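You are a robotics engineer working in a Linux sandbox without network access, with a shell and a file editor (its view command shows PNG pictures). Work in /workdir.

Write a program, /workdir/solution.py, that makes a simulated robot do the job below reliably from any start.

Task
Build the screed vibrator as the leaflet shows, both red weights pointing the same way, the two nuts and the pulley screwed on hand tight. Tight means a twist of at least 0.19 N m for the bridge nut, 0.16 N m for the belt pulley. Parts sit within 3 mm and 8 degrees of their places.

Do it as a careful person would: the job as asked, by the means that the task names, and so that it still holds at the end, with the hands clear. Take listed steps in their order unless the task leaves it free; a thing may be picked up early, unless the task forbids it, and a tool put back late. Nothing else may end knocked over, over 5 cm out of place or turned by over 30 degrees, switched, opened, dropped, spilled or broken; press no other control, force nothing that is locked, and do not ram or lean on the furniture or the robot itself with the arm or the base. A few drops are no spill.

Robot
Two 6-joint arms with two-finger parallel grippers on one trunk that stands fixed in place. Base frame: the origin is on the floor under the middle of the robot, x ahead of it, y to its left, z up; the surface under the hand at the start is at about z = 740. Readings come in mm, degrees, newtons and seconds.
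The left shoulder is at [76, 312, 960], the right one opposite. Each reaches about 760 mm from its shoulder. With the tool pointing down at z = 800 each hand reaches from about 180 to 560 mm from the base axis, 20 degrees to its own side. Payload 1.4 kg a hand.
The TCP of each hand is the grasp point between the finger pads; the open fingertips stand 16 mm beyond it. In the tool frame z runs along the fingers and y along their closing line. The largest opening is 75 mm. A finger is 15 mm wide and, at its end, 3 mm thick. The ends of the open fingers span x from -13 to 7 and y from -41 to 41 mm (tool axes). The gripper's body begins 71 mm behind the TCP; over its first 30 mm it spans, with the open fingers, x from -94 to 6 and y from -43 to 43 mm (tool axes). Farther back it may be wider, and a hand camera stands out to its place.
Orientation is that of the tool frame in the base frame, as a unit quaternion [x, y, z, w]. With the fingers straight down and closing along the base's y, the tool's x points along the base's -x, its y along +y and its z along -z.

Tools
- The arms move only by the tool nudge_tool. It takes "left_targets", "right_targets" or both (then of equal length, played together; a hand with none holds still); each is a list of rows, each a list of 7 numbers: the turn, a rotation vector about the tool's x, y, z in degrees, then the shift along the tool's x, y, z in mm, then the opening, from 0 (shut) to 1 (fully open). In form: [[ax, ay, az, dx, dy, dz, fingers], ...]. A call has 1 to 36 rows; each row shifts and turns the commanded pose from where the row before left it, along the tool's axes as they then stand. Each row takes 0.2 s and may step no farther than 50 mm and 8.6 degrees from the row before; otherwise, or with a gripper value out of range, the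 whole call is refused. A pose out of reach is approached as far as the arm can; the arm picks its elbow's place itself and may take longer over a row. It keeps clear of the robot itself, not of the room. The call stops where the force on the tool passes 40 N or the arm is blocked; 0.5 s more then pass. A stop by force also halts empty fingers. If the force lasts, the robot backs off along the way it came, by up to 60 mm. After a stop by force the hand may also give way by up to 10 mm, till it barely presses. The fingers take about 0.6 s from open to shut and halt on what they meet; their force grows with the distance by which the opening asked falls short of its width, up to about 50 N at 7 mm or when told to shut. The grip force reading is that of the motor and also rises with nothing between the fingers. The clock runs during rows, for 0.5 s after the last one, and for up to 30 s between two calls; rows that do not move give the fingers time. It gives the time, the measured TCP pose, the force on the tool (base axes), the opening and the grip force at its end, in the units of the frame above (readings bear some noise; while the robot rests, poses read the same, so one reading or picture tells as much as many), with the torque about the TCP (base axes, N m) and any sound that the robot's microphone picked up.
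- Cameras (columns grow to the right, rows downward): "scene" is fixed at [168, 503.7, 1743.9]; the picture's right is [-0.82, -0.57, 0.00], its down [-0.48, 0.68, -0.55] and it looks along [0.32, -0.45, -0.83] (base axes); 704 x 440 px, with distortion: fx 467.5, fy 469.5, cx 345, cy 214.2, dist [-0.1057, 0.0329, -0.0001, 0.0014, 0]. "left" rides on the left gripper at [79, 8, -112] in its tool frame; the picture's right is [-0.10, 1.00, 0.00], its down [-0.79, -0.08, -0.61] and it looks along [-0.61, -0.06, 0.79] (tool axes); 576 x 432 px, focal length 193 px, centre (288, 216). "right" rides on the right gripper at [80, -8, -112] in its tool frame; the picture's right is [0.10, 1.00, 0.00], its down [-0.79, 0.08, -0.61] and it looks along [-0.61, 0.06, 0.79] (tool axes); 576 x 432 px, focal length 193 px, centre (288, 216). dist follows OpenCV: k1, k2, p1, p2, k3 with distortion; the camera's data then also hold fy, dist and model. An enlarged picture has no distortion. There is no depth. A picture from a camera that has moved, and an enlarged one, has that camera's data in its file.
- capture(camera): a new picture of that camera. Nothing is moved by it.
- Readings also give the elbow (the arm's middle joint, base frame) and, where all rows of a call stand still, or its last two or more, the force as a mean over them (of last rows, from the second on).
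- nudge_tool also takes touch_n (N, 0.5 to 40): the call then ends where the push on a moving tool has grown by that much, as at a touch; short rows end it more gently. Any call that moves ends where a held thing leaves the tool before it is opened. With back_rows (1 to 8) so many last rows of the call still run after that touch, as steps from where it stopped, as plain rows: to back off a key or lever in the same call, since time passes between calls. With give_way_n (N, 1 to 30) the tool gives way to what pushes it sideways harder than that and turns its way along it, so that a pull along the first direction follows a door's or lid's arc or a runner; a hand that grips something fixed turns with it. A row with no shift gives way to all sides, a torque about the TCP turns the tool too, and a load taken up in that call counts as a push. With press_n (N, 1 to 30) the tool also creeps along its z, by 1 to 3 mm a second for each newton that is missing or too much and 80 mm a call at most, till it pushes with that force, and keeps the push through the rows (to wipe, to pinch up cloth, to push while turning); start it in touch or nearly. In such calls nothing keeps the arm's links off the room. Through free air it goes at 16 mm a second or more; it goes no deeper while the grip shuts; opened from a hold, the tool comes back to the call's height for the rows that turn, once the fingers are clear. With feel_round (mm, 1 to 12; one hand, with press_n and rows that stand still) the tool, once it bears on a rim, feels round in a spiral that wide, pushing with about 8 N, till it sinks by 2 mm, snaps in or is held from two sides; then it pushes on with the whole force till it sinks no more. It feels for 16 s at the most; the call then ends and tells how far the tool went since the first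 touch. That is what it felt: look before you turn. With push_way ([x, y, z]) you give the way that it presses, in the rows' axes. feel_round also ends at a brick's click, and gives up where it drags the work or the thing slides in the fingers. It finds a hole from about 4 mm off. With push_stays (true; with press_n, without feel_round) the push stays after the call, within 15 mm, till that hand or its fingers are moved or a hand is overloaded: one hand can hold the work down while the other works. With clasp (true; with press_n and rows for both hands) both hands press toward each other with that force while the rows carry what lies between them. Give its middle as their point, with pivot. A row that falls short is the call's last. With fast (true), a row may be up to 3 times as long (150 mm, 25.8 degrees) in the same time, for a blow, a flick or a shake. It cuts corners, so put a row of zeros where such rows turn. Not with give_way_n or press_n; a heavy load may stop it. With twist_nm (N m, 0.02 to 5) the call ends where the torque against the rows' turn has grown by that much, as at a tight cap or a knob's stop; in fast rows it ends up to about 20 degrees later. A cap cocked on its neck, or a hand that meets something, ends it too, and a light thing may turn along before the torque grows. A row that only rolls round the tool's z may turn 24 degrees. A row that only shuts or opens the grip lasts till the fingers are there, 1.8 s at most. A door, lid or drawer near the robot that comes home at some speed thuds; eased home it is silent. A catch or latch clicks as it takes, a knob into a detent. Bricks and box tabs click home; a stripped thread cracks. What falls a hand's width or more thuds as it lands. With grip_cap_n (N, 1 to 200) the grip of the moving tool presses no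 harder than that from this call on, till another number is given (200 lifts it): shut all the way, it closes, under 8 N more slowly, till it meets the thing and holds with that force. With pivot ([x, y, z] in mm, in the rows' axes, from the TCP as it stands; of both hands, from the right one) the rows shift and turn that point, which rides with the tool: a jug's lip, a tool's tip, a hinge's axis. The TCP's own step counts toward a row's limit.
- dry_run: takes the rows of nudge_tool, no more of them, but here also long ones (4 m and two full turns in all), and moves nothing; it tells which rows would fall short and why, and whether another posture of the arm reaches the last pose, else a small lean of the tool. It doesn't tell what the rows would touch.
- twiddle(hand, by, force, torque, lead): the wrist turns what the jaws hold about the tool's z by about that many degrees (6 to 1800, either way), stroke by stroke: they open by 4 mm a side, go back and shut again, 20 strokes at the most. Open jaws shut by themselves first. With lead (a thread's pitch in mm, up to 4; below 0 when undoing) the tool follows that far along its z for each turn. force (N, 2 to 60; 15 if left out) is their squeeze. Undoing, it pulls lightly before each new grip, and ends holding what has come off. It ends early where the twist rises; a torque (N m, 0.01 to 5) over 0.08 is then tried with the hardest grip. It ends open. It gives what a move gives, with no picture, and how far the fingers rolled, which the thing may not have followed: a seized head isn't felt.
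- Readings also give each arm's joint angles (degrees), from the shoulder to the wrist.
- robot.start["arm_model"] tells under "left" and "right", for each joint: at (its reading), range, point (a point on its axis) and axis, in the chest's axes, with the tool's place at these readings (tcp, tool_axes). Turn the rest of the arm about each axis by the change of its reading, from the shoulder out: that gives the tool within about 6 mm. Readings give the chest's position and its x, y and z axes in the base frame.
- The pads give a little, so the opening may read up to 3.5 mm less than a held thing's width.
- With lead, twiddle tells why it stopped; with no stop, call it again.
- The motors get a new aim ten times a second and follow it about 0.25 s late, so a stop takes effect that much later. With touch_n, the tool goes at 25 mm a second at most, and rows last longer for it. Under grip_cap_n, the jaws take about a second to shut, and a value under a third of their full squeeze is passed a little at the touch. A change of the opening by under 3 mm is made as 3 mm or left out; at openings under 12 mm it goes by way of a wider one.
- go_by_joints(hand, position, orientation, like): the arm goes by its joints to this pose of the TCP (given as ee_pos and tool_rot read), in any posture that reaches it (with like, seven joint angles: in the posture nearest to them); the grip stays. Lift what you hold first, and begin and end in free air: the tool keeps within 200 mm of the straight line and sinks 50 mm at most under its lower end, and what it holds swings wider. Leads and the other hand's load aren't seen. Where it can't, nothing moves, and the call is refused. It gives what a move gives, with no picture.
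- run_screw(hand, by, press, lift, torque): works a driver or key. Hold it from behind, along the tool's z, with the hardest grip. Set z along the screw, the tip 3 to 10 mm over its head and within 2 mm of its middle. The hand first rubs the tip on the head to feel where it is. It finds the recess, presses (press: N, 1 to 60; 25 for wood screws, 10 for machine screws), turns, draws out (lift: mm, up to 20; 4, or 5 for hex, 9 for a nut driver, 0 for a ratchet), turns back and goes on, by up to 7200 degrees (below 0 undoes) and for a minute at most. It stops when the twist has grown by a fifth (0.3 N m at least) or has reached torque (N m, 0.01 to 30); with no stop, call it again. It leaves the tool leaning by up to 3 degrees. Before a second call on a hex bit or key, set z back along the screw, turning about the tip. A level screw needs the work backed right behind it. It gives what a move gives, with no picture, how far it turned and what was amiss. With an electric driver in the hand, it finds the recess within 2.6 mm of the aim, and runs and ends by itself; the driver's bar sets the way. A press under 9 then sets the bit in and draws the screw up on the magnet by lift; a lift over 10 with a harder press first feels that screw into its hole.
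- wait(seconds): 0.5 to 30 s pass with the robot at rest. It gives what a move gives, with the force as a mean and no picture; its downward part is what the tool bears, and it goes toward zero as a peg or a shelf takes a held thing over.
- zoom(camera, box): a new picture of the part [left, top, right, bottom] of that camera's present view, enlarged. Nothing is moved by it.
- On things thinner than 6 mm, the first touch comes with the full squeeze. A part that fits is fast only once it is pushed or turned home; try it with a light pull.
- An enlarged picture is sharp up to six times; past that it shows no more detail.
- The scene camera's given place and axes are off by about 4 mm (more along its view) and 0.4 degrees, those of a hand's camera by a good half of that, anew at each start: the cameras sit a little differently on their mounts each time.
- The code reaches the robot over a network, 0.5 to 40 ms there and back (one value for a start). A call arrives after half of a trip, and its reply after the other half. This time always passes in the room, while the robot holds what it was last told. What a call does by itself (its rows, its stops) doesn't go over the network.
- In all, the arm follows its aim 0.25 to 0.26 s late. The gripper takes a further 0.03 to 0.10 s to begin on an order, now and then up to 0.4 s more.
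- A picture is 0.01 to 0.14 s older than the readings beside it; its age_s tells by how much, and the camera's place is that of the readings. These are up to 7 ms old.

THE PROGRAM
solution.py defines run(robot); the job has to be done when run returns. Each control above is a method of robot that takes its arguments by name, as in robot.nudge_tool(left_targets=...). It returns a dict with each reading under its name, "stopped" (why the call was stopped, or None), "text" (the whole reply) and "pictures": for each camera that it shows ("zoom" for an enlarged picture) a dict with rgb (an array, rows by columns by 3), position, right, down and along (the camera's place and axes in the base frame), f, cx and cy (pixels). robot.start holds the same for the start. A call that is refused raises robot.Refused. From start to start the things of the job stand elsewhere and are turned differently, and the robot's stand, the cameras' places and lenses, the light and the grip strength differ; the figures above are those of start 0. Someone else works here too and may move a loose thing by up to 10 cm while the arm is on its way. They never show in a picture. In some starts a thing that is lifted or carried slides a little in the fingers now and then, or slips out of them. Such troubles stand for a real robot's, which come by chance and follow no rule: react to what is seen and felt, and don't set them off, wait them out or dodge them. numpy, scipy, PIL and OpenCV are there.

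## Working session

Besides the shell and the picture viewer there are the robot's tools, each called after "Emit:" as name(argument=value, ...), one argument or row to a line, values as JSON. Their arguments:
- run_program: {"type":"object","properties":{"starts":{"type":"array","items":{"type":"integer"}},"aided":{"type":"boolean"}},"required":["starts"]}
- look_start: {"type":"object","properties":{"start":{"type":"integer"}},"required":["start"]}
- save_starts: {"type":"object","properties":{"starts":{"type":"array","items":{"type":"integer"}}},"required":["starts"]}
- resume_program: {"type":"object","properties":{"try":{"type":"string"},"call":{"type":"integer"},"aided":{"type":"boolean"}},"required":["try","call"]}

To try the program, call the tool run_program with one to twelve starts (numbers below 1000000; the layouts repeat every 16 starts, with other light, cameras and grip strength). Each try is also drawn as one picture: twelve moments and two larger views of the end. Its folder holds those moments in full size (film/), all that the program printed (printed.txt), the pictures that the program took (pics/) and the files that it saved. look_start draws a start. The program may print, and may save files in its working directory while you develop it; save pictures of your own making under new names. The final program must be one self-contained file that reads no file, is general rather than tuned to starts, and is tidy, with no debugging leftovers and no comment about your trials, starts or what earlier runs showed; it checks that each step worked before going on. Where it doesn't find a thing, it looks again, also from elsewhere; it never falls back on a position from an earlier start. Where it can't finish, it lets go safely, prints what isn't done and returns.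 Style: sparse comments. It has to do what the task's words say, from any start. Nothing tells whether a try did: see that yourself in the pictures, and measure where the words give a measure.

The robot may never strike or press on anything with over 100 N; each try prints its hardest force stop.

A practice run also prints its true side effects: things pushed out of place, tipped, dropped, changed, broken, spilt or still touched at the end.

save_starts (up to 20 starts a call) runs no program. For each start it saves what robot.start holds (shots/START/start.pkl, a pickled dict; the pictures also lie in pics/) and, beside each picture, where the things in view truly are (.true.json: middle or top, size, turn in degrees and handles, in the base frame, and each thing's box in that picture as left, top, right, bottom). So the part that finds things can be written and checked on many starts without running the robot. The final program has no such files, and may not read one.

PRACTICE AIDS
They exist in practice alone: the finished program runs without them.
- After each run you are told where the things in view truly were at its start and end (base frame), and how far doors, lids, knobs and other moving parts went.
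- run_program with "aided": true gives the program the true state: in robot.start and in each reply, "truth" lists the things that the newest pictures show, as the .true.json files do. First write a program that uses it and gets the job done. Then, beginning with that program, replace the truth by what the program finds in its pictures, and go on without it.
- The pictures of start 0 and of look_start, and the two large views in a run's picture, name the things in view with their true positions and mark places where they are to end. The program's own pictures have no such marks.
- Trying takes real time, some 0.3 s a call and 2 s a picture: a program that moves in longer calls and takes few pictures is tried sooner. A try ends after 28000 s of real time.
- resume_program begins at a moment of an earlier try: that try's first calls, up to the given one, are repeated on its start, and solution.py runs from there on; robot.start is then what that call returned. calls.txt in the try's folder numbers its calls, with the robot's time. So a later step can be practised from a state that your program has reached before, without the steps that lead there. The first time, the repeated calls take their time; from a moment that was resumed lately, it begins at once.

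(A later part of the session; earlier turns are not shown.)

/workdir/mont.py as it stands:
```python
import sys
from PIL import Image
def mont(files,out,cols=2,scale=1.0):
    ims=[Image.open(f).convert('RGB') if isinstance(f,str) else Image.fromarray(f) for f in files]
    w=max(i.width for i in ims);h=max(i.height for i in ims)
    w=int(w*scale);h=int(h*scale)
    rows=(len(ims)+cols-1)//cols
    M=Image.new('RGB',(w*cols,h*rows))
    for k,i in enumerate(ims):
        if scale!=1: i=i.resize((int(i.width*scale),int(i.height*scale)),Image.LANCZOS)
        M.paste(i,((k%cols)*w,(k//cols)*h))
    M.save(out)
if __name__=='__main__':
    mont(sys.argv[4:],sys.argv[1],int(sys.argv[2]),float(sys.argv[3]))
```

Emit:
run_program(
  starts=[84,85,86,87,88,89,90,91,92,93,94,95],
)

```text
start 84: the program ran to its end; ended at 2290 s after 1604 calls; force stops 0; side effects: none; picture: runs/054_start84/film.png
truly, at the start (base frame, mm): sealed bearing middle [497.0, 176.0, 746.0], turned -120.0 degrees; vibrator shaft middle [681.0, 179.0, 791.0], turned 63.0 degrees; eccentric weight middle [394.0, 1.0, 749.0], turned 71.0 degrees; brass spacer middle [462.0, 392.0, 746.0], turned 53.0 degrees; eccentric weight middle [657.0, -5.0, 749.0], turned -47.0 degrees; sealed bearing middle [598.0, 382.0, 746.0], turned -3.0 degrees; bearing bridge middle [560.0, -299.0, 747.0], turned 142.0 degrees; bridge nut middle [420.0, 145.0, 746.0], turned -128.0 degrees; bridge nut middle [367.0, 271.0, 746.0], turned 77.0 degrees; belt pulley middle [475.0, -94.0, 750.0], turned 122.0 degrees
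truly, at the end (base frame, mm): sealed bearing middle [520.0, 50.0, 834.0], turned -68.0 degrees; eccentric weight middle [503.0, 50.0, 786.0], turned -91.0 degrees; brass spacer middle [520.0, 50.0, 802.0], turned 42.0 degrees; eccentric weight middle [503.0, 50.0, 817.0], turned -91.0 degrees; sealed bearing middle [520.0, 50.0, 765.0], turned -33.0 degrees; bearing bridge middle [519.0, 50.0, 838.0], turned -90.0 degrees; bridge nut middle [520.0, -22.0, 851.0], turned -127.0 degrees; bridge nut middle [520.0, 122.0, 851.0], turned 95.0 degrees; belt pulley middle [520.0, 50.0, 860.0], turned 177.0 degrees
c0 103; c1 189; c2 291; c3 415; c4 487; c5 578; c6 672; c7 785; c8 1070; c9 1319; c10 1603; time 3137

start 85: the program ran to its end; ended at 1904 s after 1373 calls; force stops 0; side effects: none; picture: runs/054_start85/film.png
truly, at the start (base frame, mm): sealed bearing middle [326.0, 330.0, 746.0], turned -138.0 degrees; vibrator shaft middle [141.0, 747.0, 791.0], turned -59.0 degrees; eccentric weight middle [293.0, 258.0, 749.0], turned 128.0 degrees; brass spacer middle [267.0, 662.0, 746.0], turned 33.0 degrees; eccentric weight middle [503.0, 183.0, 749.0], turned 156.0 degrees; sealed bearing middle [283.0, 842.0, 746.0], turned 149.0 degrees; bearing bridge middle [527.0, 394.0, 747.0], turned 129.0 degrees; bridge nut middle [71.0, 790.0, 746.0], turned 21.0 degrees; bridge nut middle [279.0, 423.0, 746.0], turned 69.0 degrees; belt pulley middle [707.0, 101.0, 750.0], turned 147.0 degrees; shaft block middle [318.0, 601.0, 755.0], turned -45.0 degrees
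truly, at the end (base frame, mm): vibrator shaft middle [403.0, 403.0, 810.0], turned -105.0 degrees; eccentric weight middle [392.0, 390.0, 817.0], turned -45.0 degrees; brass spacer middle [403.0, 402.0, 802.0], turned 39.0 degrees; eccentric weight middle [392.0, 390.0, 786.0], turned -45.0 degrees; sealed bearing middle [403.0, 403.0, 765.0], turned 119.0 degrees; bearing bridge middle [403.0, 403.0, 838.0], turned 135.0 degrees; bridge nut middle [454.0, 352.0, 851.0], turned -49.0 degrees; bridge nut middle [352.0, 454.0, 851.0], turned 7.0 degrees; belt pulley middle [403.0, 402.0, 860.0], turned -155.0 degrees; shaft block middle [318.0, 601.0, 755.0], turned -45.0 degrees
c0 88; c1 172; c2 249; c3 323; c4 388; c5 481; c6 548; c7 642; c8 885; c9 1104; c10 1372; time 2766

start 86: the program ran to its end; ended at 2505 s after 1811 calls; force stops 0; side effects: none; picture: runs/054_start86/film.png
truly, at the start (base frame, mm): sealed bearing middle [368.0, 191.0, 746.0], turned 134.0 degrees; vibrator shaft middle [420.0, -145.0, 752.0], turned 179.0 degrees; eccentric weight middle [382.0, -125.0, 749.0], turned -11.0 degrees; brass spacer middle [368.0, -1.0, 746.0], turned 115.0 degrees; eccentric weight middle [472.0, -258.0, 749.0], turned -173.0 degrees; sealed bearing middle [450.0, 312.0, 746.0], turned 25.0 degrees; bearing bridge middle [671.0, -362.0, 747.0], turned 124.0 degrees; bridge nut middle [528.0, 19.0, 746.0], turned 22.0 degrees; bridge nut middle [458.0, 151.0, 746.0], turned -154.0 degrees; belt pulley middle [418.0, -514.0, 750.0], turned 7.0 degrees
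truly, at the end (base frame, mm): sealed bearing middle [520.0, -100.0, 765.0], turned 94.0 degrees; vibrator shaft middle [520.0, -100.0, 810.0], turned 146.0 degrees; eccentric weight middle [503.0, -99.0, 786.0], turned -94.0 degrees; brass spacer middle [519.0, -100.0, 802.0], turned 78.0 degrees; eccentric weight middle [503.0, -99.0, 817.0], turned -94.0 degrees; sealed bearing middle [520.0, -100.0, 834.0], turned -12.0 degrees; bearing bridge middle [520.0, -100.0, 838.0], turned -90.0 degrees; bridge nut middle [520.0, -28.0, 851.0], turned 49.0 degrees; bridge nut middle [520.0, -172.0, 851.0], turned -120.0 degrees; belt pulley middle [519.0, -100.0, 860.0], turned 130.0 degrees
c0 106; c1 175; shaft: there is no room to take the shaft
shaft: the shaft slipped out
c2 422; c3 504; c4 574; upper weight: the weight slipped out
upper weight: the weight slipped out
c5 722; c6 822; c7 983; first nut: the nut is not where it was
c8 1236; c9 1524; pulley: the pulley sits askew in the fingers
c10 1810; time 3417

start 87: the program ran to its end; ended at 2097 s after 1458 calls; force stops 0; side effects: none; picture: runs/054_start87/film.png
truly, at the start (base frame, mm): sealed bearing middle [417.0, 105.0, 746.0], turned 115.0 degrees; vibrator shaft middle [407.0, 263.0, 791.0], turned -14.0 degrees; eccentric weight middle [327.0, -126.0, 749.0], turned -85.0 degrees; brass spacer middle [502.0, 175.0, 746.0], turned 72.0 degrees; eccentric weight middle [524.0, -93.0, 749.0], turned 103.0 degrees; sealed bearing middle [546.0, 500.0, 746.0], turned -139.0 degrees; bearing bridge middle [684.0, -260.0, 747.0], turned 1.0 degrees; bridge nut middle [490.0, 281.0, 746.0], turned -122.0 degrees; bridge nut middle [398.0, 334.0, 746.0], turned -160.0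 degrees; belt pulley middle [467.0, -338.0, 750.0], turned 137.0 degrees
truly, at the end (base frame, mm): sealed bearing middle [520.0, 50.0, 765.0], turned 134.0 degrees; vibrator shaft middle [520.0, 50.0, 810.0], turned -27.0 degrees; eccentric weight middle [503.0, 49.0, 786.0], turned -87.0 degrees; brass spacer middle [520.0, 50.0, 802.0], turned 140.0 degrees; eccentric weight middle [503.0, 49.0, 817.0], turned -87.0 degrees; sealed bearing middle [520.0, 50.0, 834.0], turned 173.0 degrees; bearing bridge middle [520.0, 50.0, 838.0], turned 90.0 degrees; bridge nut middle [520.0, 122.0, 851.0], turned -85.0 degrees; bridge nut middle [520.0, -22.0, 851.0], turned 174.0 degrees; belt pulley middle [520.0, 50.0, 860.0], turned -93.0 degrees
c0 103; c1 175; c2 236; c3 345; c4 408; upper weight: there is no room to take the weight
c5 523; c6 603; c7 671; c8 954; c9 1184; c10 1457; time 2876

start 88: the program ran to its end; ended at 2254 s after 1598 calls; force stops 0; side effects: none; picture: runs/054_start88/film.png
truly, at the start (base frame, mm): sealed bearing middle [526.0, 279.0, 746.0], turned -175.0 degrees; vibrator shaft middle [459.0, 431.0, 791.0], turned 7.0 degrees; eccentric weight middle [325.0, -32.0, 749.0], turned 148.0 degrees; brass spacer middle [521.0, 143.0, 746.0], turned 95.0 degrees; eccentric weight middle [425.0, -67.0, 749.0], turned 112.0 degrees; sealed bearing middle [619.0, 83.0, 746.0], turned 47.0 degrees; bearing bridge middle [597.0, -154.0, 747.0], turned -27.0 degrees; bridge nut middle [393.0, 56.0, 746.0], turned 110.0 degrees; bridge nut middle [405.0, 349.0, 746.0], turned -148.0 degrees; belt pulley middle [414.0, -350.0, 750.0], turned -84.0 degrees; shaft block middle [600.0, 200.0, 755.0], turned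 -90.0 degrees
truly, at the end (base frame, mm): sealed bearing middle [520.0, 0.0, 765.0], turned 164.0 degrees; vibrator shaft middle [520.0, -1.0, 810.0], turned -26.0 degrees; eccentric weight middle [503.0, -2.0, 786.0], turned -86.0 degrees; brass spacer middle [519.0, -1.0, 802.0], turned 94.0 degrees; eccentric weight middle [503.0, -2.0, 817.0], turned -86.0 degrees; sealed bearing middle [520.0, -1.0, 834.0], turned 64.0 degrees; bearing bridge middle [520.0, 0.0, 838.0], turned 90.0 degrees; bridge nut middle [520.0, -72.0, 851.0], turned 111.0 degrees; bridge nut middle [520.0, 72.0, 851.0], turned -138.0 degrees; belt pulley middle [519.0, -1.0, 860.0], turned 17.0 degrees
c0 105; c1 178; c2 239; c3 318; spacer: the spacer is not where it was
spacer: the spacer is not where it was
c4 409; c5 552; c6 627; bridge: the bridge cannot be fitted as it sits in the fingers
c7 845; c8 1090; c9 1321; c10 1597; time 3191

start 89: the program ran to its end; ended at 2170 s after 1563 calls; force stops 0; side effects: none; picture: runs/054_start89/film.png
truly, at the start (base frame, mm): sealed bearing middle [483.0, 30.0, 746.0], turned 27.0 degrees; vibrator shaft middle [600.0, -133.0, 791.0], turned -96.0 degrees; eccentric weight middle [369.0, -232.0, 749.0], turned -180.0 degrees; brass spacer middle [346.0, 289.0, 746.0], turned -15.0 degrees; eccentric weight middle [569.0, -250.0, 749.0], turned -1.0 degrees; sealed bearing middle [624.0, 329.0, 746.0], turned -16.0 degrees; bearing bridge middle [671.0, -350.0, 747.0], turned -95.0 degrees; bridge nut middle [412.0, 98.0, 746.0], turned 22.0 degrees; bridge nut middle [443.0, 176.0, 746.0], turned -142.0 degrees; belt pulley middle [541.0, -519.0, 750.0], turned 124.0 degrees
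truly, at the end (base frame, mm): sealed bearing middle [520.0, -100.0, 834.0], turned 41.0 degrees; vibrator shaft middle [520.0, -101.0, 810.0], turned -96.0 degrees; eccentric weight middle [503.0, -99.0, 817.0], turned -96.0 degrees; brass spacer middle [520.0, -101.0, 802.0], turned -24.0 degrees; eccentric weight middle [503.0, -99.0, 786.0], turned -96.0 degrees; sealed bearing middle [520.0, -100.0, 765.0], turned -38.0 degrees; bearing bridge middle [520.0, -100.0, 838.0], turned -90.0 degrees; bridge nut middle [520.0, -172.0, 851.0], turned 64.0 degrees; bridge nut middle [520.0, -28.0, 851.0], turned -127.0 degrees; belt pulley middle [519.0, -100.0, 860.0], turned -115.0 degrees
c0 101; c1 209; c2 268; c3 355; c4 428; c5 519; c6 631; c7 780; c8 1038; c9 1304; c10 1562; time 3047

start 90: the program ran to its end; ended at 1957 s after 1402 calls; force stops 0; side effects: none; picture: runs/054_start90/film.png
truly, at the start (base frame, mm): sealed bearing middle [240.0, -420.0, 746.0], turned 51.0 degrees; vibrator shaft middle [406.0, -220.0, 791.0], turned -44.0 degrees; eccentric weight middle [266.0, -646.0, 749.0], turned 24.0 degrees; brass spacer middle [489.0, -184.0, 746.0], turned -83.0 degrees; eccentric weight middle [153.0, -470.0, 749.0], turned 41.0 degrees; sealed bearing middle [694.0, 41.0, 746.0], turned -62.0 degrees; bearing bridge middle [468.0, -473.0, 747.0], turned -140.0 degrees; bridge nut middle [518.0, -30.0, 746.0], turned -50.0 degrees; bridge nut middle [526.0, 42.0, 746.0], turned -93.0 degrees; belt pulley middle [106.0, -575.0, 750.0], turned -142.0 degrees; leaflet middle [588.0, -605.0, 873.0], turned -140.0 degrees; shaft block middle [601.0, -247.0, 755.0], turned -135.0 degrees
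truly, at the end (base frame, mm): sealed bearing middle [403.0, -332.0, 765.0], turned 96.0 degrees; vibrator shaft middle [403.0, -333.0, 810.0], turned 105.0 degrees; eccentric weight middle [391.0, -321.0, 786.0], turned -135.0 degrees; brass spacer middle [403.0, -333.0, 802.0], turned 63.0 degrees; eccentric weight middle [391.0, -321.0, 817.0], turned -135.0 degrees; bearing bridge middle [403.0, -332.0, 838.0], turned -135.0 degrees; bridge nut middle [352.0, -383.0, 851.0], turned -16.0 degrees; bridge nut middle [454.0, -281.0, 851.0], turned -87.0 degrees; belt pulley middle [403.0, -333.0, 860.0], turned 173.0 degrees
c0 131; c1 197; c2 262; c3 335; c4 393; c5 463; c6 599; c7 704; c8 945; c9 1187; c10 1401; time 2804

start 91: the program ran to its end; ended at 2187 s after 1608 calls; force stops 0; side effects: none; picture: runs/054_start91/film.png
truly, at the start (base frame, mm): sealed bearing middle [304.0, 154.0, 746.0], turned 48.0 degrees; vibrator shaft middle [410.0, 239.0, 791.0], turned -103.0 degrees; eccentric weight middle [405.0, 113.0, 749.0], turned -15.0 degrees; brass spacer middle [484.0, 532.0, 746.0], turned -33.0 degrees; eccentric weight middle [539.0, -109.0, 749.0], turned 53.0 degrees; sealed bearing middle [481.0, 403.0, 746.0], turned -146.0 degrees; bearing bridge middle [583.0, -354.0, 747.0], turned 150.0 degrees; bridge nut middle [563.0, 492.0, 746.0], turned 125.0 degrees; bridge nut middle [749.0, 374.0, 746.0], turned -22.0 degrees; belt pulley middle [372.0, -232.0, 750.0], turned -130.0 degrees
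truly, at the end (base frame, mm): sealed bearing middle [520.0, 150.0, 834.0], turned 83.0 degrees; vibrator shaft middle [520.0, 149.0, 810.0], turned -148.0 degrees; eccentric weight middle [503.0, 149.0, 786.0], turned -89.0 degrees; brass spacer middle [519.0, 149.0, 802.0], turned -51.0 degrees; eccentric weight middle [503.0, 149.0, 817.0], turned -88.0 degrees; sealed bearing middle [520.0, 150.0, 765.0], turned -177.0 degrees; bearing bridge middle [519.0, 150.0, 838.0], turned -90.0 degrees; bridge nut middle [520.0, 78.0, 851.0], turned 97.0 degrees; bridge nut middle [520.0, 222.0, 851.0], turned -30.0 degrees; belt pulley middle [520.0, 149.0, 860.0], turned -44.0 degrees
c0 105; c1 187; c2 248; c3 324; c4 410; c5 532; c6 653; c7 811; c8 1092; c9 1349; c10 1607; time 3160

start 92: the program ran to its end; ended at 2371 s after 1685 calls; force stops 0; side effects: none; picture: runs/054_start92/film.png
truly, at the start (base frame, mm): sealed bearing middle [506.0, 362.0, 746.0], turned -54.0 degrees; vibrator shaft middle [614.0, 397.0, 791.0], turned -159.0 degrees; eccentric weight middle [301.0, -119.0, 749.0], turned 25.0 degrees; brass spacer middle [582.0, 258.0, 746.0], turned -95.0 degrees; eccentric weight middle [500.0, 88.0, 749.0], turned 53.0 degrees; sealed bearing middle [379.0, 55.0, 746.0], turned 88.0 degrees; bearing bridge middle [509.0, -227.0, 747.0], turned -4.0 degrees; bridge nut middle [372.0, 261.0, 746.0], turned 102.0 degrees; bridge nut middle [481.0, 262.0, 746.0], turned -149.0 degrees; belt pulley middle [549.0, -325.0, 750.0], turned -119.0 degrees
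truly, at the end (base frame, mm): sealed bearing middle [520.0, -50.0, 834.0], turned -108.0 degrees; vibrator shaft middle [520.0, -50.0, 810.0], turned 155.0 degrees; eccentric weight middle [503.0, -51.0, 786.0], turned -85.0 degrees; eccentric weight middle [503.0, -51.0, 817.0], turned -85.0 degrees; sealed bearing middle [520.0, -50.0, 765.0], turned 89.0 degrees; bearing bridge middle [520.0, -50.0, 838.0], turned 90.0 degrees; bridge nut middle [520.0, 22.0, 851.0], turned 98.0 degrees; bridge nut middle [520.0, -122.0, 851.0], turned 173.0 degrees; belt pulley middle [520.0, -50.0, 860.0], turned -14.0 degrees
c0 106; c1 189; c2 278; c3 361; c4 441; upper weight: there is no room to take the weight
upper weight: the weight is not where it was
c5 584; upper bearing: the bearing slipped out
c6 711; c7 789; c8 1114; c9 1380; c10 1684; time 3296

start 93: the program ran to its end; ended at 2195 s after 1526 calls; force stops 0; side effects: none; picture: runs/054_start93/film.png
truly, at the start (base frame, mm): sealed bearing middle [383.0, 136.0, 746.0], turned 75.0 degrees; vibrator shaft middle [672.0, 280.0, 791.0], turned 6.0 degrees; eccentric weight middle [393.0, -275.0, 749.0], turned 27.0 degrees; brass spacer middle [597.0, 64.0, 746.0], turned 162.0 degrees; eccentric weight middle [378.0, -127.0, 749.0], turned -145.0 degrees; sealed bearing middle [437.0, 60.0, 746.0], turned 177.0 degrees; bearing bridge middle [539.0, -236.0, 747.0], turned -9.0 degrees; bridge nut middle [763.0, 328.0, 746.0], turned -158.0 degrees; bridge nut middle [587.0, 244.0, 746.0], turned -126.0 degrees; belt pulley middle [603.0, -395.0, 750.0], turned -92.0 degrees
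truly, at the end (base frame, mm): sealed bearing middle [520.0, -50.0, 765.0], turned 46.0 degrees; vibrator shaft middle [520.0, -51.0, 810.0], turned -34.0 degrees; eccentric weight middle [503.0, -50.0, 817.0], turned -94.0 degrees; brass spacer middle [520.0, -51.0, 802.0], turned 110.0 degrees; eccentric weight middle [503.0, -50.0, 786.0], turned -94.0 degrees; sealed bearing middle [520.0, -51.0, 834.0], turned 174.0 degrees; bearing bridge middle [520.0, -50.0, 838.0], turned 90.0 degrees; bridge nut middle [520.0, 22.0, 851.0], turned -141.0 degrees; bridge nut middle [520.0, -122.0, 851.0], turned -129.0 degrees; belt pulley middle [519.0, -51.0, 860.0], turned 4.0 degrees
c0 106; c1 170; c2 241; c3 302; c4 378; c5 486; c6 561; c7 650; c8 971; c9 1276; c10 1525; time 3027

start 94: the program ran to its end; ended at 591 s after 440 calls; force stops 0; side effects: none; picture: runs/054_start94/film.png
truly, at the start (base frame, mm): sealed bearing middle [421.0, 21.0, 746.0], turned 144.0 degrees; vibrator shaft middle [456.0, 237.0, 791.0], turned -6.0 degrees; eccentric weight middle [389.0, -260.0, 749.0], turned -90.0 degrees; brass spacer middle [449.0, 82.0, 746.0], turned 83.0 degrees; eccentric weight middle [269.0, -48.0, 749.0], turned 50.0 degrees; sealed bearing middle [482.0, 367.0, 746.0], turned 10.0 degrees; bearing bridge middle [641.0, -91.0, 747.0], turned 77.0 degrees; bridge nut middle [545.0, 452.0, 746.0], turned 161.0 degrees; bridge nut middle [509.0, 259.0, 746.0], turned -17.0 degrees; belt pulley middle [522.0, -249.0, 750.0], turned 141.0 degrees
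truly, at the end (base frame, mm): sealed bearing middle [421.0, 21.0, 746.0], turned 144.0 degrees; vibrator shaft middle [520.0, 50.0, 810.0], turned -25.0 degrees; eccentric weight middle [503.0, 48.0, 786.0], turned -85.0 degrees; brass spacer middle [520.0, 50.0, 802.0], turned 87.0 degrees; eccentric weight middle [186.0, -74.0, 749.0], turned 35.0 degrees; sealed bearing middle [520.0, 50.0, 765.0], turned -20.0 degrees; bearing bridge middle [641.0, -91.0, 747.0], turned 77.0 degrees; bridge nut middle [545.0, 452.0, 746.0], turned 161.0 degrees; bridge nut middle [509.0, 259.0, 746.0], turned -17.0 degrees; belt pulley middle [522.0, -249.0, 750.0], turned 141.0 degrees
c0 104; c1 188; c2 247; c3 310; c4 370; upper weight: the weight is not where it was
upper weight: the weight cannot be reached
upper weight: the weight cannot be reached
upper weight: the weight cannot be reached
upper weight: the weight cannot be reached
upper weight: the weight cannot be reached
upper weight: the weight cannot be reached
upper weight: the weight cannot be reached
upper weight: the weight cannot be reached
upper weight: the weight cannot be reached
GAVE UP the upper weight could not be fitted
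time 775

start 95: the program ran to its end; ended at 1988 s after 1449 calls; force stops 0; side effects: none; picture: runs/054_start95/film.png
truly, at the start (base frame, mm): sealed bearing middle [372.0, 308.0, 746.0], turned 124.0 degrees; vibrator shaft middle [486.0, 400.0, 791.0], turned -115.0 degrees; eccentric weight middle [421.0, 133.0, 749.0], turned -112.0 degrees; brass spacer middle [39.0, 542.0, 746.0], turned 30.0 degrees; eccentric weight middle [613.0, 162.0, 749.0], turned 103.0 degrees; sealed bearing middle [159.0, 460.0, 746.0], turned 136.0 degrees; bearing bridge middle [575.0, 422.0, 747.0], turned 142.0 degrees; bridge nut middle [389.0, 528.0, 746.0], turned 71.0 degrees; bridge nut middle [471.0, 535.0, 746.0], turned -152.0 degrees; belt pulley middle [687.0, 102.0, 750.0], turned 19.0 degrees; shaft block middle [283.0, 636.0, 755.0], turned -45.0 degrees
truly, at the end (base frame, mm): sealed bearing middle [368.0, 438.0, 765.0], turned 148.0 degrees; vibrator shaft middle [368.0, 438.0, 810.0], turned -105.0 degrees; eccentric weight middle [356.0, 426.0, 786.0], turned -45.0 degrees; brass spacer middle [368.0, 438.0, 802.0], turned -63.0 degrees; eccentric weight middle [356.0, 426.0, 817.0], turned -45.0 degrees; sealed bearing middle [368.0, 438.0, 834.0], turned 60.0 degrees; bearing bridge middle [368.0, 438.0, 838.0], turned 135.0 degrees; bridge nut middle [317.0, 489.0, 851.0], turned 133.0 degrees; bridge nut middle [419.0, 387.0, 851.0], turned -105.0 degrees; belt pulley middle [368.0, 438.0, 860.0], turned 73.0 degrees; shaft block middle [283.0, 636.0, 755.0], turned -45.0 degrees
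c0 86; c1 177; c2 224; c3 293; c4 364; c5 481; upper bearing: the bearing is not where it was
c6 617; c7 695; c8 924; c9 1157; pulley: the pulley is not where it was
c10 1448; time 2827
```

```bash
cd /workdir; sed -n '/DONE 4/,$p' runs/054_start94/log.txt | cut -c1-200 | head -60; ls runs/054_start94/k | tail -40 | tr '\n' ' '
```

```text
[370 688s] DONE 4 spacer
[370 688s] plan weight [268.44 -51.61] right fit 26.2 gap 7.0 tilt 29.0 to [522.81  45.4 ] 0.0
[370 688s] route 175 None 2.67 load 0
[371 693s] route 0 None 1.0 load 0
[374 700s] sight weight 13 0.02 1.0 [-13.59  -2.03   4.84]
[375 703s] sight weight 40 0.14 0.94 [-17.81  23.36  13.48]
[375 703s] PRINT upper weight: the weight is not where it was
[380 708s] route 0 None 0.92 load 0
[383 713s] route 0 None 6.0 load 0
[387 718s] blob [196.55 -84.53 749.15] 51.24 weight 0.99
[387 718s] PRINT upper weight: the weight cannot be reached
[392 724s] PRINT upper weight: the weight cannot be reached
[397 730s] PRINT upper weight: the weight cannot be reached
[402 734s] swinging 0.64 0.2
[403 735s] PRINT upper weight: the weight cannot be reached
[408 740s] swinging 0.37 0.16
[409 741s] PRINT upper weight: the weight cannot be reached
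[414 747s] swinging 0.51 0.0
[415 748s] PRINT upper weight: the weight cannot be reached
[420 752s] PRINT upper weight: the weight cannot be reached
[429 760s] PRINT upper weight: the weight cannot be reached
[436 766s] swinging 0.51 0.0
[439 769s] PRINT upper weight: the weight cannot be reached
[439 769s] PRINT GAVE UP the upper weight could not be fitted
[439 769s] route 0 None 6.0 load 0
[440 775s] PRINT time 775
0231_orient.jpg 0234_orient.jpg 0235_held.jpg 0241_orient.jpg 0246_orient.jpg 0247_gauge.jpg 0251_sight.jpg 0256_sight.jpg 0269_held.jpg 0272_orient.jpg 0273_held.jpg 0274_shaft.jpg 0277_orient.jpg 0280_orient.jpg 0283_orient.jpg 0284_held.jpg 0294_orient.jpg 0303_orient.jpg 0308_orient.jpg 0309_shaft.jpg 0310_gauge.jpg 0314_orient.jpg 0315_sight.jpg 0325_sight.jpg 0339_held.jpg 0342_orient.jpg 0343_held.jpg 0344_shaft.jpg 0347_orient.jpg 0350_orient.jpg 0351_held.jpg 0363_orient.jpg 0368_orient.jpg 0369_shaft.jpg 0370_gauge.jpg 0374_sight.jpg 0375_sight.jpg 0383_around.jpg 0387_around.jpg 0387_blob.jpg 
```

View /workdir/runs/054_start94/film.png

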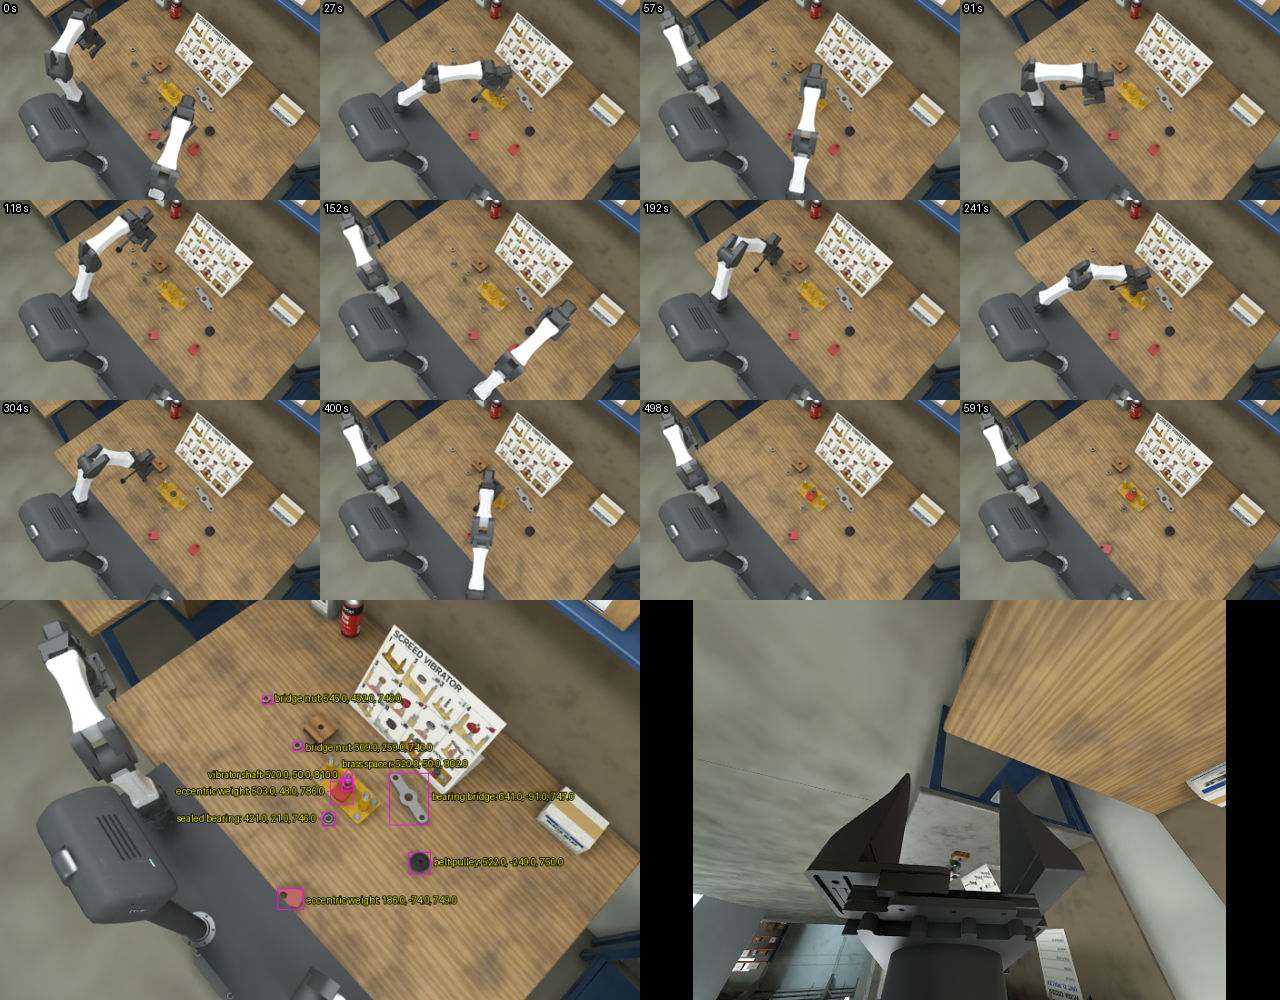

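```bash
cd /workdir && cat src/f_survey.py && sed -n '/^SIDE/,$p' src/a_geo.py
```

```text
# ---------------------------------------------------------------- finding the parts

CELL = 6.0
FARTHEST = 770.0


def round_kernel(size):
    return cv2.getStructuringElement(cv2.MORPH_ELLIPSE, (size, size))


class Colours:
    """Where a picture shows the wood of the bench, and how much redder than that it is."""

    def __init__(self, rgb):
        c = np.log(cv2.GaussianBlur(rgb, (0, 0), 1.0).astype(np.float32) + 6)
        red, blue, light = c[..., 0] - c[..., 1], c[..., 2] - c[..., 1], c[..., 1]
        likely = (red > 0.07) & (red < 0.5) & (blue < -0.22) & (blue > -0.75) & (light > 3.9)
        enough = likely.mean() > 0.04
        self.red, blue, light = (v - (np.median(v[likely]) if enough else 9) for v in (red, blue, light))
        woody = (abs(self.red) < 0.075) & (abs(blue) < 0.2) & (light > -0.6) & (light < 0.45)
        woody = cv2.morphologyEx(woody.astype(np.uint8), cv2.MORPH_OPEN, np.ones((3, 3)))
        _, labels, stats, _ = cv2.connectedComponentsWithStats(woody, connectivity=4)
        self.wood = (stats[:, cv2.CC_STAT_AREA] > 0.015 * woody.size)[labels] & (woody > 0)

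    def suit(self, kind, mask):
        filled = mask & ~self.wood
        if filled.sum() < (0.2 if kind.name in ("shaft", "block") else 0.35) * max(mask.sum(), 20):
            return False
        return ((self.red[filled] > 0.3).mean() > 0.45) == (kind is WEIGHT)


class Survey:
    """Finds the loose things and the clutter as what is not bare wood."""

    def __init__(self, bench):
        self.bench = bench
        self.grid = np.stack(np.meshgrid(np.arange(-250, 1000, CELL), np.arange(-1200, 1200, CELL), 0), -1)[:, :, 0]
        self.reach = np.hypot(self.grid[..., 0] - 60, abs(self.grid[..., 1]) - 300)
        self.seen, self.bare = (np.zeros(self.reach.shape, bool) for _ in range(2))

    def missing(self):
        there = [part.kind.name for part in self.bench.parts if part.state != "lost"]
        return [name for name, count in PARTS_LIST.items() if there.count(name) < count]

    def sweep(self, stations, bulk):
        bench = self.bench
        for hand, (swing, reach, height, tilt) in product(bench.hands, stations):
            joints = posture(hand.side, swing * hand.side, reach, height, tilt)
            useful = norm((shoulder(hand.side) + rz(joints[0]) @ (reach + 90, 0, 0) - bench.base.pose[:3, 3])[:2]) < 640
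            if useful and self.go(hand, joints):
                self.look_around(hand, bulk)

    def everything(self):
        for turn, bulk in ((0, 41), (18, 81), (-12, 61), (8, 101)):
            stations = [(swing + turn, *rest) for i, swing in enumerate((-38, 0, 38, 76))
                        for rest in ((260, 255, -3), (430, 275, 16))[::-1 if i % 2 else 1]]
            self.sweep(stations, bulk)
            self.map_clutter()
            if not self.missing():
                return
        raise Trouble("not found: " + ", ".join(self.missing()))

    def views_of(self, part):
        """Brings a hand over where a part was, from one side after the other, as long as the part is lost."""
        bench = self.bench
        place = np.array((*part.middle()[:2], bench.level))
        for spec in ((0, 10, 0, 190), (35, 10, 0, 230), (-35, 10, 0, 230), (0, 0, 0, 280)):
            for hand in sorted(bench.hands, key=lambda h: (h.parked, norm(shoulder(h.side) - place))):
                if part.state == "lost" and (joints := bench.viewpoint(hand, place, *spec)) is not None and self.go(hand, joints):
                    yield hand
                    break

    def search_bench(self, part):
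        for hand, bulk in zip(self.views_of(part), (61, 101, 81, 41)):
            self.look_around(hand, bulk)

    def search_perches(self, part):
        """Looks for a dropped part at any slant and height around where it fell."""
        bench, place = self.bench, np.array((*part.middle()[:2], self.bench.level))
        top = max(p.middle()[2] + p.kind.height / 2 for p in [bench.base, *bench.parts] if p.state != "lost") - bench.level
        for hand in self.views_of(part):
            bench.orient(hand, 0.4)
            view = hand.look(place + 20 * UP, 70 + part.kind.bulk)
            into, others, best = inv(hand.camera(view)), bench.screens(view), (0.0, None, None)
            background = Colours(view.rgb).wood | yellow(view.rgb)
            for kind in (SHAFT, LYING_SHAFT) if part.kind.name == "shaft" else (part.kind,):
                cell, middle = max(1.2, kind.bulk / 16), np.array((*kind.middle, kind.height / 2))
                spots = place + disc(75, cell, np.arange(4, top + 10, 15) + middle[2])
                for mate in bench.parts:
                    if mate.kind is kind and mate.state != "lost":
                        spots = spots[np.linalg.norm(spots - mate.middle(), axis=1) > kind.height]
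                poses = [into @ frame(rot(lean) @ rz(yaw), place) @ shift(*-middle)
                         for lean in disc(30, 15) for yaw in range(0, kind.period or 1, 10)]
                for T in view.scan(kind.shape, poses, (spots - place) @ into[:3, :3].T, cell * view.f / apply(into, place)[2], count=12):
                    fit = view.refine(kind.shape, T, (12, 12, 12, 8, 8, 8), (9, 7, 5, 4, 3, 2, 1.5, 1, 1), others)
                    if fit.seen > 0.45 and fit.quality - kind.sure > best[0] and background[view.silhouette([(kind.shape, fit.pose)])].mean() < 0.6:
                        best = fit.quality - kind.sure, kind, fit.pose
                    log("perch", kind.name, fit.quality, fit.seen, (inv(into) @ fit.pose)[:3, 3], lean_of(inv(into) @ fit.pose))  #DBG
                    keep("perch", view, kind.shape, fit.pose, others)  #DBG
            if best[1]:
                part.kind, part.pose, part.state, part.perched = best[1], inv(into) @ best[2], "loose", True

    def go(self, hand, joints):
        hand.fix, hand.jaws = np.eye(4), FULL_OPENING
        try:
            self.bench.travel(hand, joints)
        except Trouble:
            return False
        return True

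    def look_around(self, hand, bulk):
        view, bench = hand.zoom(108, 0, 360), self.bench
        camera, colours = hand.camera(view), Colours(view.rgb)
        fingers = view.silhouette(view.blockers, 4)
        X = apply(inv(camera), self.grid + bench.level * UP)
        uv = view.pixels(X)
        seen = view.covers(X) & (view.sample(uv, fingers.astype(np.uint8)) == 0) & (X[..., 2] < 800)
        self.seen |= seen
        self.bare |= seen & (view.sample(uv, colours.wood.astype(np.uint8)) > 0)
        for part in bench.parts:
            mask = view.silhouette([(part.kind.shape, inv(camera) @ part.pose)]) & ~fingers
            if part.state == "loose" and mask.sum() > 200 and colours.wood[mask].mean() > 0.9:
                part.state = "lost"
        tried = []
        while spots := [s for s in self.blobs(view, colours, fingers, bulk) if all(norm(s[0] - uv) > 8 for uv in tried)]:
            tried.append(spots[0][0])
            self.identify(hand, view, colours, *spots[0])
        keep_mask("around", view, colours, bench, tried)  #DBG

    def on_level(self, view, uv, height):
        camera = view.hand.camera(view)
        rays = np.c_[(np.atleast_2d(uv) - view.centre) / view.f, np.ones(np.size(uv) // 2)] @ camera[:3, :3].T
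        return camera[:3, 3] + rays * (self.bench.level + height - camera[2, 3]) / np.minimum(rays[:, 2:], -0.01)

    def blobs(self, view, colours, fingers, bulk):
        """Middle (pixel) and radius (mm) of the unexplained patches; what is narrower than bulk is split off big ones."""
        odd = (~colours.wood | fingers) & ~view.silhouette(self.bench.screens(view), 6)
        _, labels, stats, _ = cv2.connectedComponentsWithStats(odd.astype(np.uint8))
        big = (odd & (stats[:, cv2.CC_STAT_AREA] > 20000)[labels]).astype(np.uint8)
        odd &= ~fingers & (cv2.dilate(cv2.erode(big, round_kernel(bulk)), round_kernel(bulk + 12)) == 0)
        count, labels = cv2.connectedComponents(cv2.morphologyEx(odd.astype(np.uint8), cv2.MORPH_OPEN, np.ones((4, 4))))
        found, eye = [], view.hand.camera(view)[:3, 3]
        for label in range(1, count):
            uv = np.argwhere(labels == label)[:, ::-1].astype(float)
            ground = self.on_level(view, uv[::3], 10)[:, :2]
            middle = ground.mean(0)
            radius = np.linalg.norm(ground - middle, axis=1).max()
            inside = uv.min() > 2 and (view.size - uv.max(0)).min() > 3
            within = min(norm(middle - shoulder(side)[:2]) for side in (-1, 1)) < FARTHEST + radius
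            steep = norm(middle - eye[:2]) < 1.4 * (eye[2] - self.bench.level)
            if len(uv) > 50 and 8 < radius < 150 and inside and within and steep:
                found.append((len(uv), uv.mean(0), radius))
        return [hit[1:] for hit in sorted(found, key=lambda hit: -hit[0])]

    def identify(self, hand, wide, colours, uv, radius):
        bench = self.bench
        view = hand.look(self.on_level(wide, uv, 10)[0], max(radius + 22, 70))
        into, others, best = inv(hand.camera(view)), bench.screens(view), (0.0, None, None)
        for kind in (BEARING, SHAFT, LYING_SHAFT, WEIGHT, SPACER, BRIDGE, NUT, PULLEY, BLOCK):
            if radius < 0.25 * kind.radius:
                continue
            spot = self.on_level(wide, uv, kind.height * 0.6)[0] * (1, 1, 0) + bench.level * UP
            slack = min(radius, 50) + 0.3 * max(kind.radius, kind.height)
            turns = np.arange(0, kind.period or 1, min(10, 300 / kind.radius))
            fit = view.locate(kind, into @ shift(*spot) @ inv(shift(*kind.middle)), slack, (0.8, 0.8, 8, 12, 12, 4), turns,
                              (-4, 4), max(1.0, slack / 35), others)
            if fit.quality > best[0] and fit.seen > 0.5 and colours.suit(kind, wide.silhouette([(kind.shape, fit.pose)])):
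                best = fit.quality, kind, fit.pose
            log("   try", kind.name, fit.quality, fit.seen)  #DBG
        quality, kind, pose = best
        log("blob", self.on_level(wide, uv, 10)[0], radius, kind and kind.name, quality)  #DBG
        if kind: keep("blob", view, kind.shape, pose, others)  #DBG
        if kind and quality > kind.sure:
            self.enter(Part(kind, bench.grounded(upright(inv(into) @ pose)), quality=quality))

    def enter(self, new):
        """Takes a sighting for the part that it most likely is, else for a new one."""
        def away(part):
            return norm((part.middle() - new.middle())[:2])

        for part in self.bench.parts:
            if part.state == "loose" and part.kind.name != new.kind.name and away(part) < 24:
                if part.quality > new.quality:
                    return
                part.state = "lost"
        mates = [part for part in self.bench.parts if part.kind.name == new.kind.name]
        loose = [part for part in mates if part.state == "loose"]
        choice = [part for part in loose if away(part) < 35] or [part for part in mates if part.state == "lost"]
        if not choice and len(mates) < PARTS_LIST.get(new.kind.name, 1):
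            self.bench.parts.append(new)
        elif choice := choice or [part for part in loose if part.quality < new.quality - 0.15]:
            part = min(choice, key=away)
            part.kind, part.pose, part.state, part.quality, part.perched = new.kind, new.pose, "loose", new.quality, False

    def map_clutter(self):
        """What hides the bench from every side counts as a tall obstacle."""
        bench = self.bench
        _, labels, stats, _ = cv2.connectedComponentsWithStats(self.bare.astype(np.uint8))
        top = labels == 1 + stats[1:, cv2.CC_STAT_AREA].argmax()
        bench.ground, bench.clutter = ConvexHull(self.grid[top][:, :2]).equations, []
        hidden = self.seen & ~self.bare & (self.reach < FARTHEST + 100) & (self.reach > 300)
        hidden[hidden] = bench.supports(self.grid[hidden], 0)
        hidden[hidden] = bench.obstacles().gaps(self.grid[hidden] + (bench.level + 5) * UP).min(0) > 12
        count, labels, stats, _ = cv2.connectedComponentsWithStats(cv2.erode(hidden.astype(np.uint8), np.ones((3, 3))))
        for label in range(1, count):
            if stats[label, cv2.CC_STAT_AREA] * CELL ** 2 > 2500:
                cells = self.grid[labels == label][:, :2]
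                rows = cells[:, 1] // (3 * CELL)
                for strip in (cells[rows == row] for row in np.unique(rows)):
                    half = np.ptp(strip, axis=0) / 2 + 1.5 * CELL
                    bench.clutter.append(box(*half, bench.level, bench.level + 265, CELL, (strip.min(0) + strip.max(0)) / 2))
        log("clutter", len(bench.clutter))  #DBG


SIDE = {"left": 1, "right": -1}
NOMINAL_BENCH = 740.0
UP = np.array([0.0, 0.0, 1.0])


class Trouble(Exception):
    """A step did not work out."""


# ---------------------------------------------------------------- frames and kinematics

def cos_sin(angle):
    return np.cos(np.radians(angle)), np.sin(np.radians(angle))


def rx(angle):
    c, s = cos_sin(angle)
    return np.array([[1, 0, 0], [0, c, -s], [0, s, c]])


def ry(angle):
    c, s = cos_sin(angle)
    return np.array([[c, 0, s], [0, 1, 0], [-s, 0, c]])


def rz(angle):
    c, s = cos_sin(angle)
    return np.array([[c, -s, 0], [s, c, 0], [0, 0, 1]])


def rot(vector):
    return cv2.Rodrigues(np.radians(np.asarray(vector, float)))[0]


def rotvec(T):
    return Rotation.from_matrix(T[:3, :3]).as_rotvec(degrees=True)


def frame(R=None, p=(0, 0, 0)):
    T = np.eye(4)
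    if R is not None:
        T[:3, :3] = R
    T[:3, 3] = p
    return T


def shift(x=0.0, y=0.0, z=0.0):
    return frame(p=(x, y, z))


def spin(angle):
    return frame(rz(angle))


def inv(T):
    return frame(T[:3, :3].T, -T[:3, :3].T @ T[:3, 3])


def apply(T, points):
    return np.asarray(points, float) @ T[:3, :3].T + T[:3, 3]


def norm(v):
    return float(np.linalg.norm(v))


def wrap(angle, period=360):
    return (angle + period / 2) % period - period / 2


def bearing_of(v):
    return float(np.degrees(np.arctan2(v[1], v[0])))


def lean_of(T):
    return float(np.degrees(np.arccos(np.clip(T[2, 2], -1, 1))))


def upright(T):
    axis = np.cross(T[:3, 2], UP)
    return frame(rot(axis / max(norm(axis), 1e-9) * lean_of(T)) @ T[:3, :3], T[:3, 3])


def about(point, R):
    return shift(*point) @ frame(R) @ shift(*np.negative(point))


def tool_axes(heading, tilt, roll=0):
    """Fingers down, then tilted to point along the heading; the camera trails."""
    return rz(heading) @ ry(180 - tilt) @ rz(roll)


def between(A, B, step, turn):
    """Poses from A (left out) to B, at most step and turn apart."""
    D = inv(A) @ B
    v = rotvec(D)
    n = int(max(1, np.ceil(norm(D[:3, 3]) / step), np.ceil(norm(v) / turn)))
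    return [A @ frame(rot(v * i / n), D[:3, 3] * i / n) for i in range(1, n + 1)]


def eased(A, B, step, turn):
    """The same with the last step drawn out, so that a soft arm does not overshoot."""
    poses = [A, *between(A, B, step, turn)]
    D = inv(poses[-2]) @ B
    return poses[1:-1] + [poses[-2] @ frame(rot(share * rotvec(D)), share * D[:3, 3]) for share in (0.6, 0.88, 1)]


UPPER_ARM, FOREARM, WRIST, HAND = 264.0, np.array([-60.0, 0, 245]), 74.0, np.array([44, 0, 166.4])


def shoulder(side):
    return np.array([60.0, 300.0 * side, 960.0])


def forward(side, q):
    pitch = ry(q[1] + q[2] + q[3])
    R = pitch @ rx(q[4]) @ rz(q[5])
    p = (20, 0, 0) + UPPER_ARM * ry(q[1])[:, 2] + ry(q[1] + q[2]) @ FOREARM + WRIST * pitch[:, 2] + R @ HAND
    return frame(rz(q[0]), shoulder(side)) @ frame(R, p)


def inverse(side, T):
    """Joint angles for a tool pose; beyond reach the elbow comes out straight."""
    w = T[:3, 3] - T[:3, :3] @ HAND - shoulder(side)
    swing = bearing_of(w)
    M = rz(-swing) @ T[:3, :3]
    pitch = np.arctan2(M[0, 2], M[2, 2]) % (2 * np.pi)
    r, z = np.hypot(w[0], w[1]) - 20 - WRIST * np.sin(pitch), w[2] - WRIST * np.cos(pitch)
    fore = norm(FOREARM)
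    bend = np.arccos(np.clip((r * r + z * z - UPPER_ARM ** 2 - fore ** 2) / (2 * UPPER_ARM * fore), -1, 1))
    lift = np.arctan2(r, z) - np.arctan2(fore * np.sin(bend), UPPER_ARM + fore * np.cos(bend))
    elbow = bend + np.arctan2(-FOREARM[0], FOREARM[2])
    rest = lift, elbow, pitch - lift - elbow, -np.arcsin(np.clip(M[1, 2], -1, 1)), np.arctan2(M[1, 0], M[1, 1])
    return np.array([swing, *np.degrees(rest)])


def joint_margin(side, q):
    low, high = (-66, -80, 24, -85, -82, -114), (140, 112, 165, 85, 82, 114)
    q = q * (side, 1, 1, 1, 1, 1)
    return float(min(((q - low) * (1, 1, 0.5, 1, 1, 1)).min(), (high - q).min()))


def reachable(side, T):
    """The pose itself, or one near it that keeps the joints off their ends."""
    q = inverse(side, T)
    allowed = np.clip(q, (-145, -86, 17, -87, -87, -117), (145, 116, 173, 87, 87, 117))
    return T if (q == allowed).all() else forward(side, allowed)
```

```bash
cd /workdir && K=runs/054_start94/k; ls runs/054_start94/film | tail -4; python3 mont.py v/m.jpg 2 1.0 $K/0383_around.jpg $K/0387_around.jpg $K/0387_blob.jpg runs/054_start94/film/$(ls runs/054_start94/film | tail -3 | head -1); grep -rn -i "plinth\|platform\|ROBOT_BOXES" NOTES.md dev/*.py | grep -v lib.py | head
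```

```text
08_304s.png
09_400s.png
10_498s.png
11_591s.png
dev/m8.py:3:    b=Bench(robot); h=b.hands[1]; rng=np.random.default_rng(0); O=Obstacles(ROBOT_BOXES,0); out=[]; shown=0
dev/t22.py:3:O=Obstacles(ROBOT_BOXES,0)
dev/t24.py:3:O=Obstacles(ROBOT_BOXES,0); rows=[]
```

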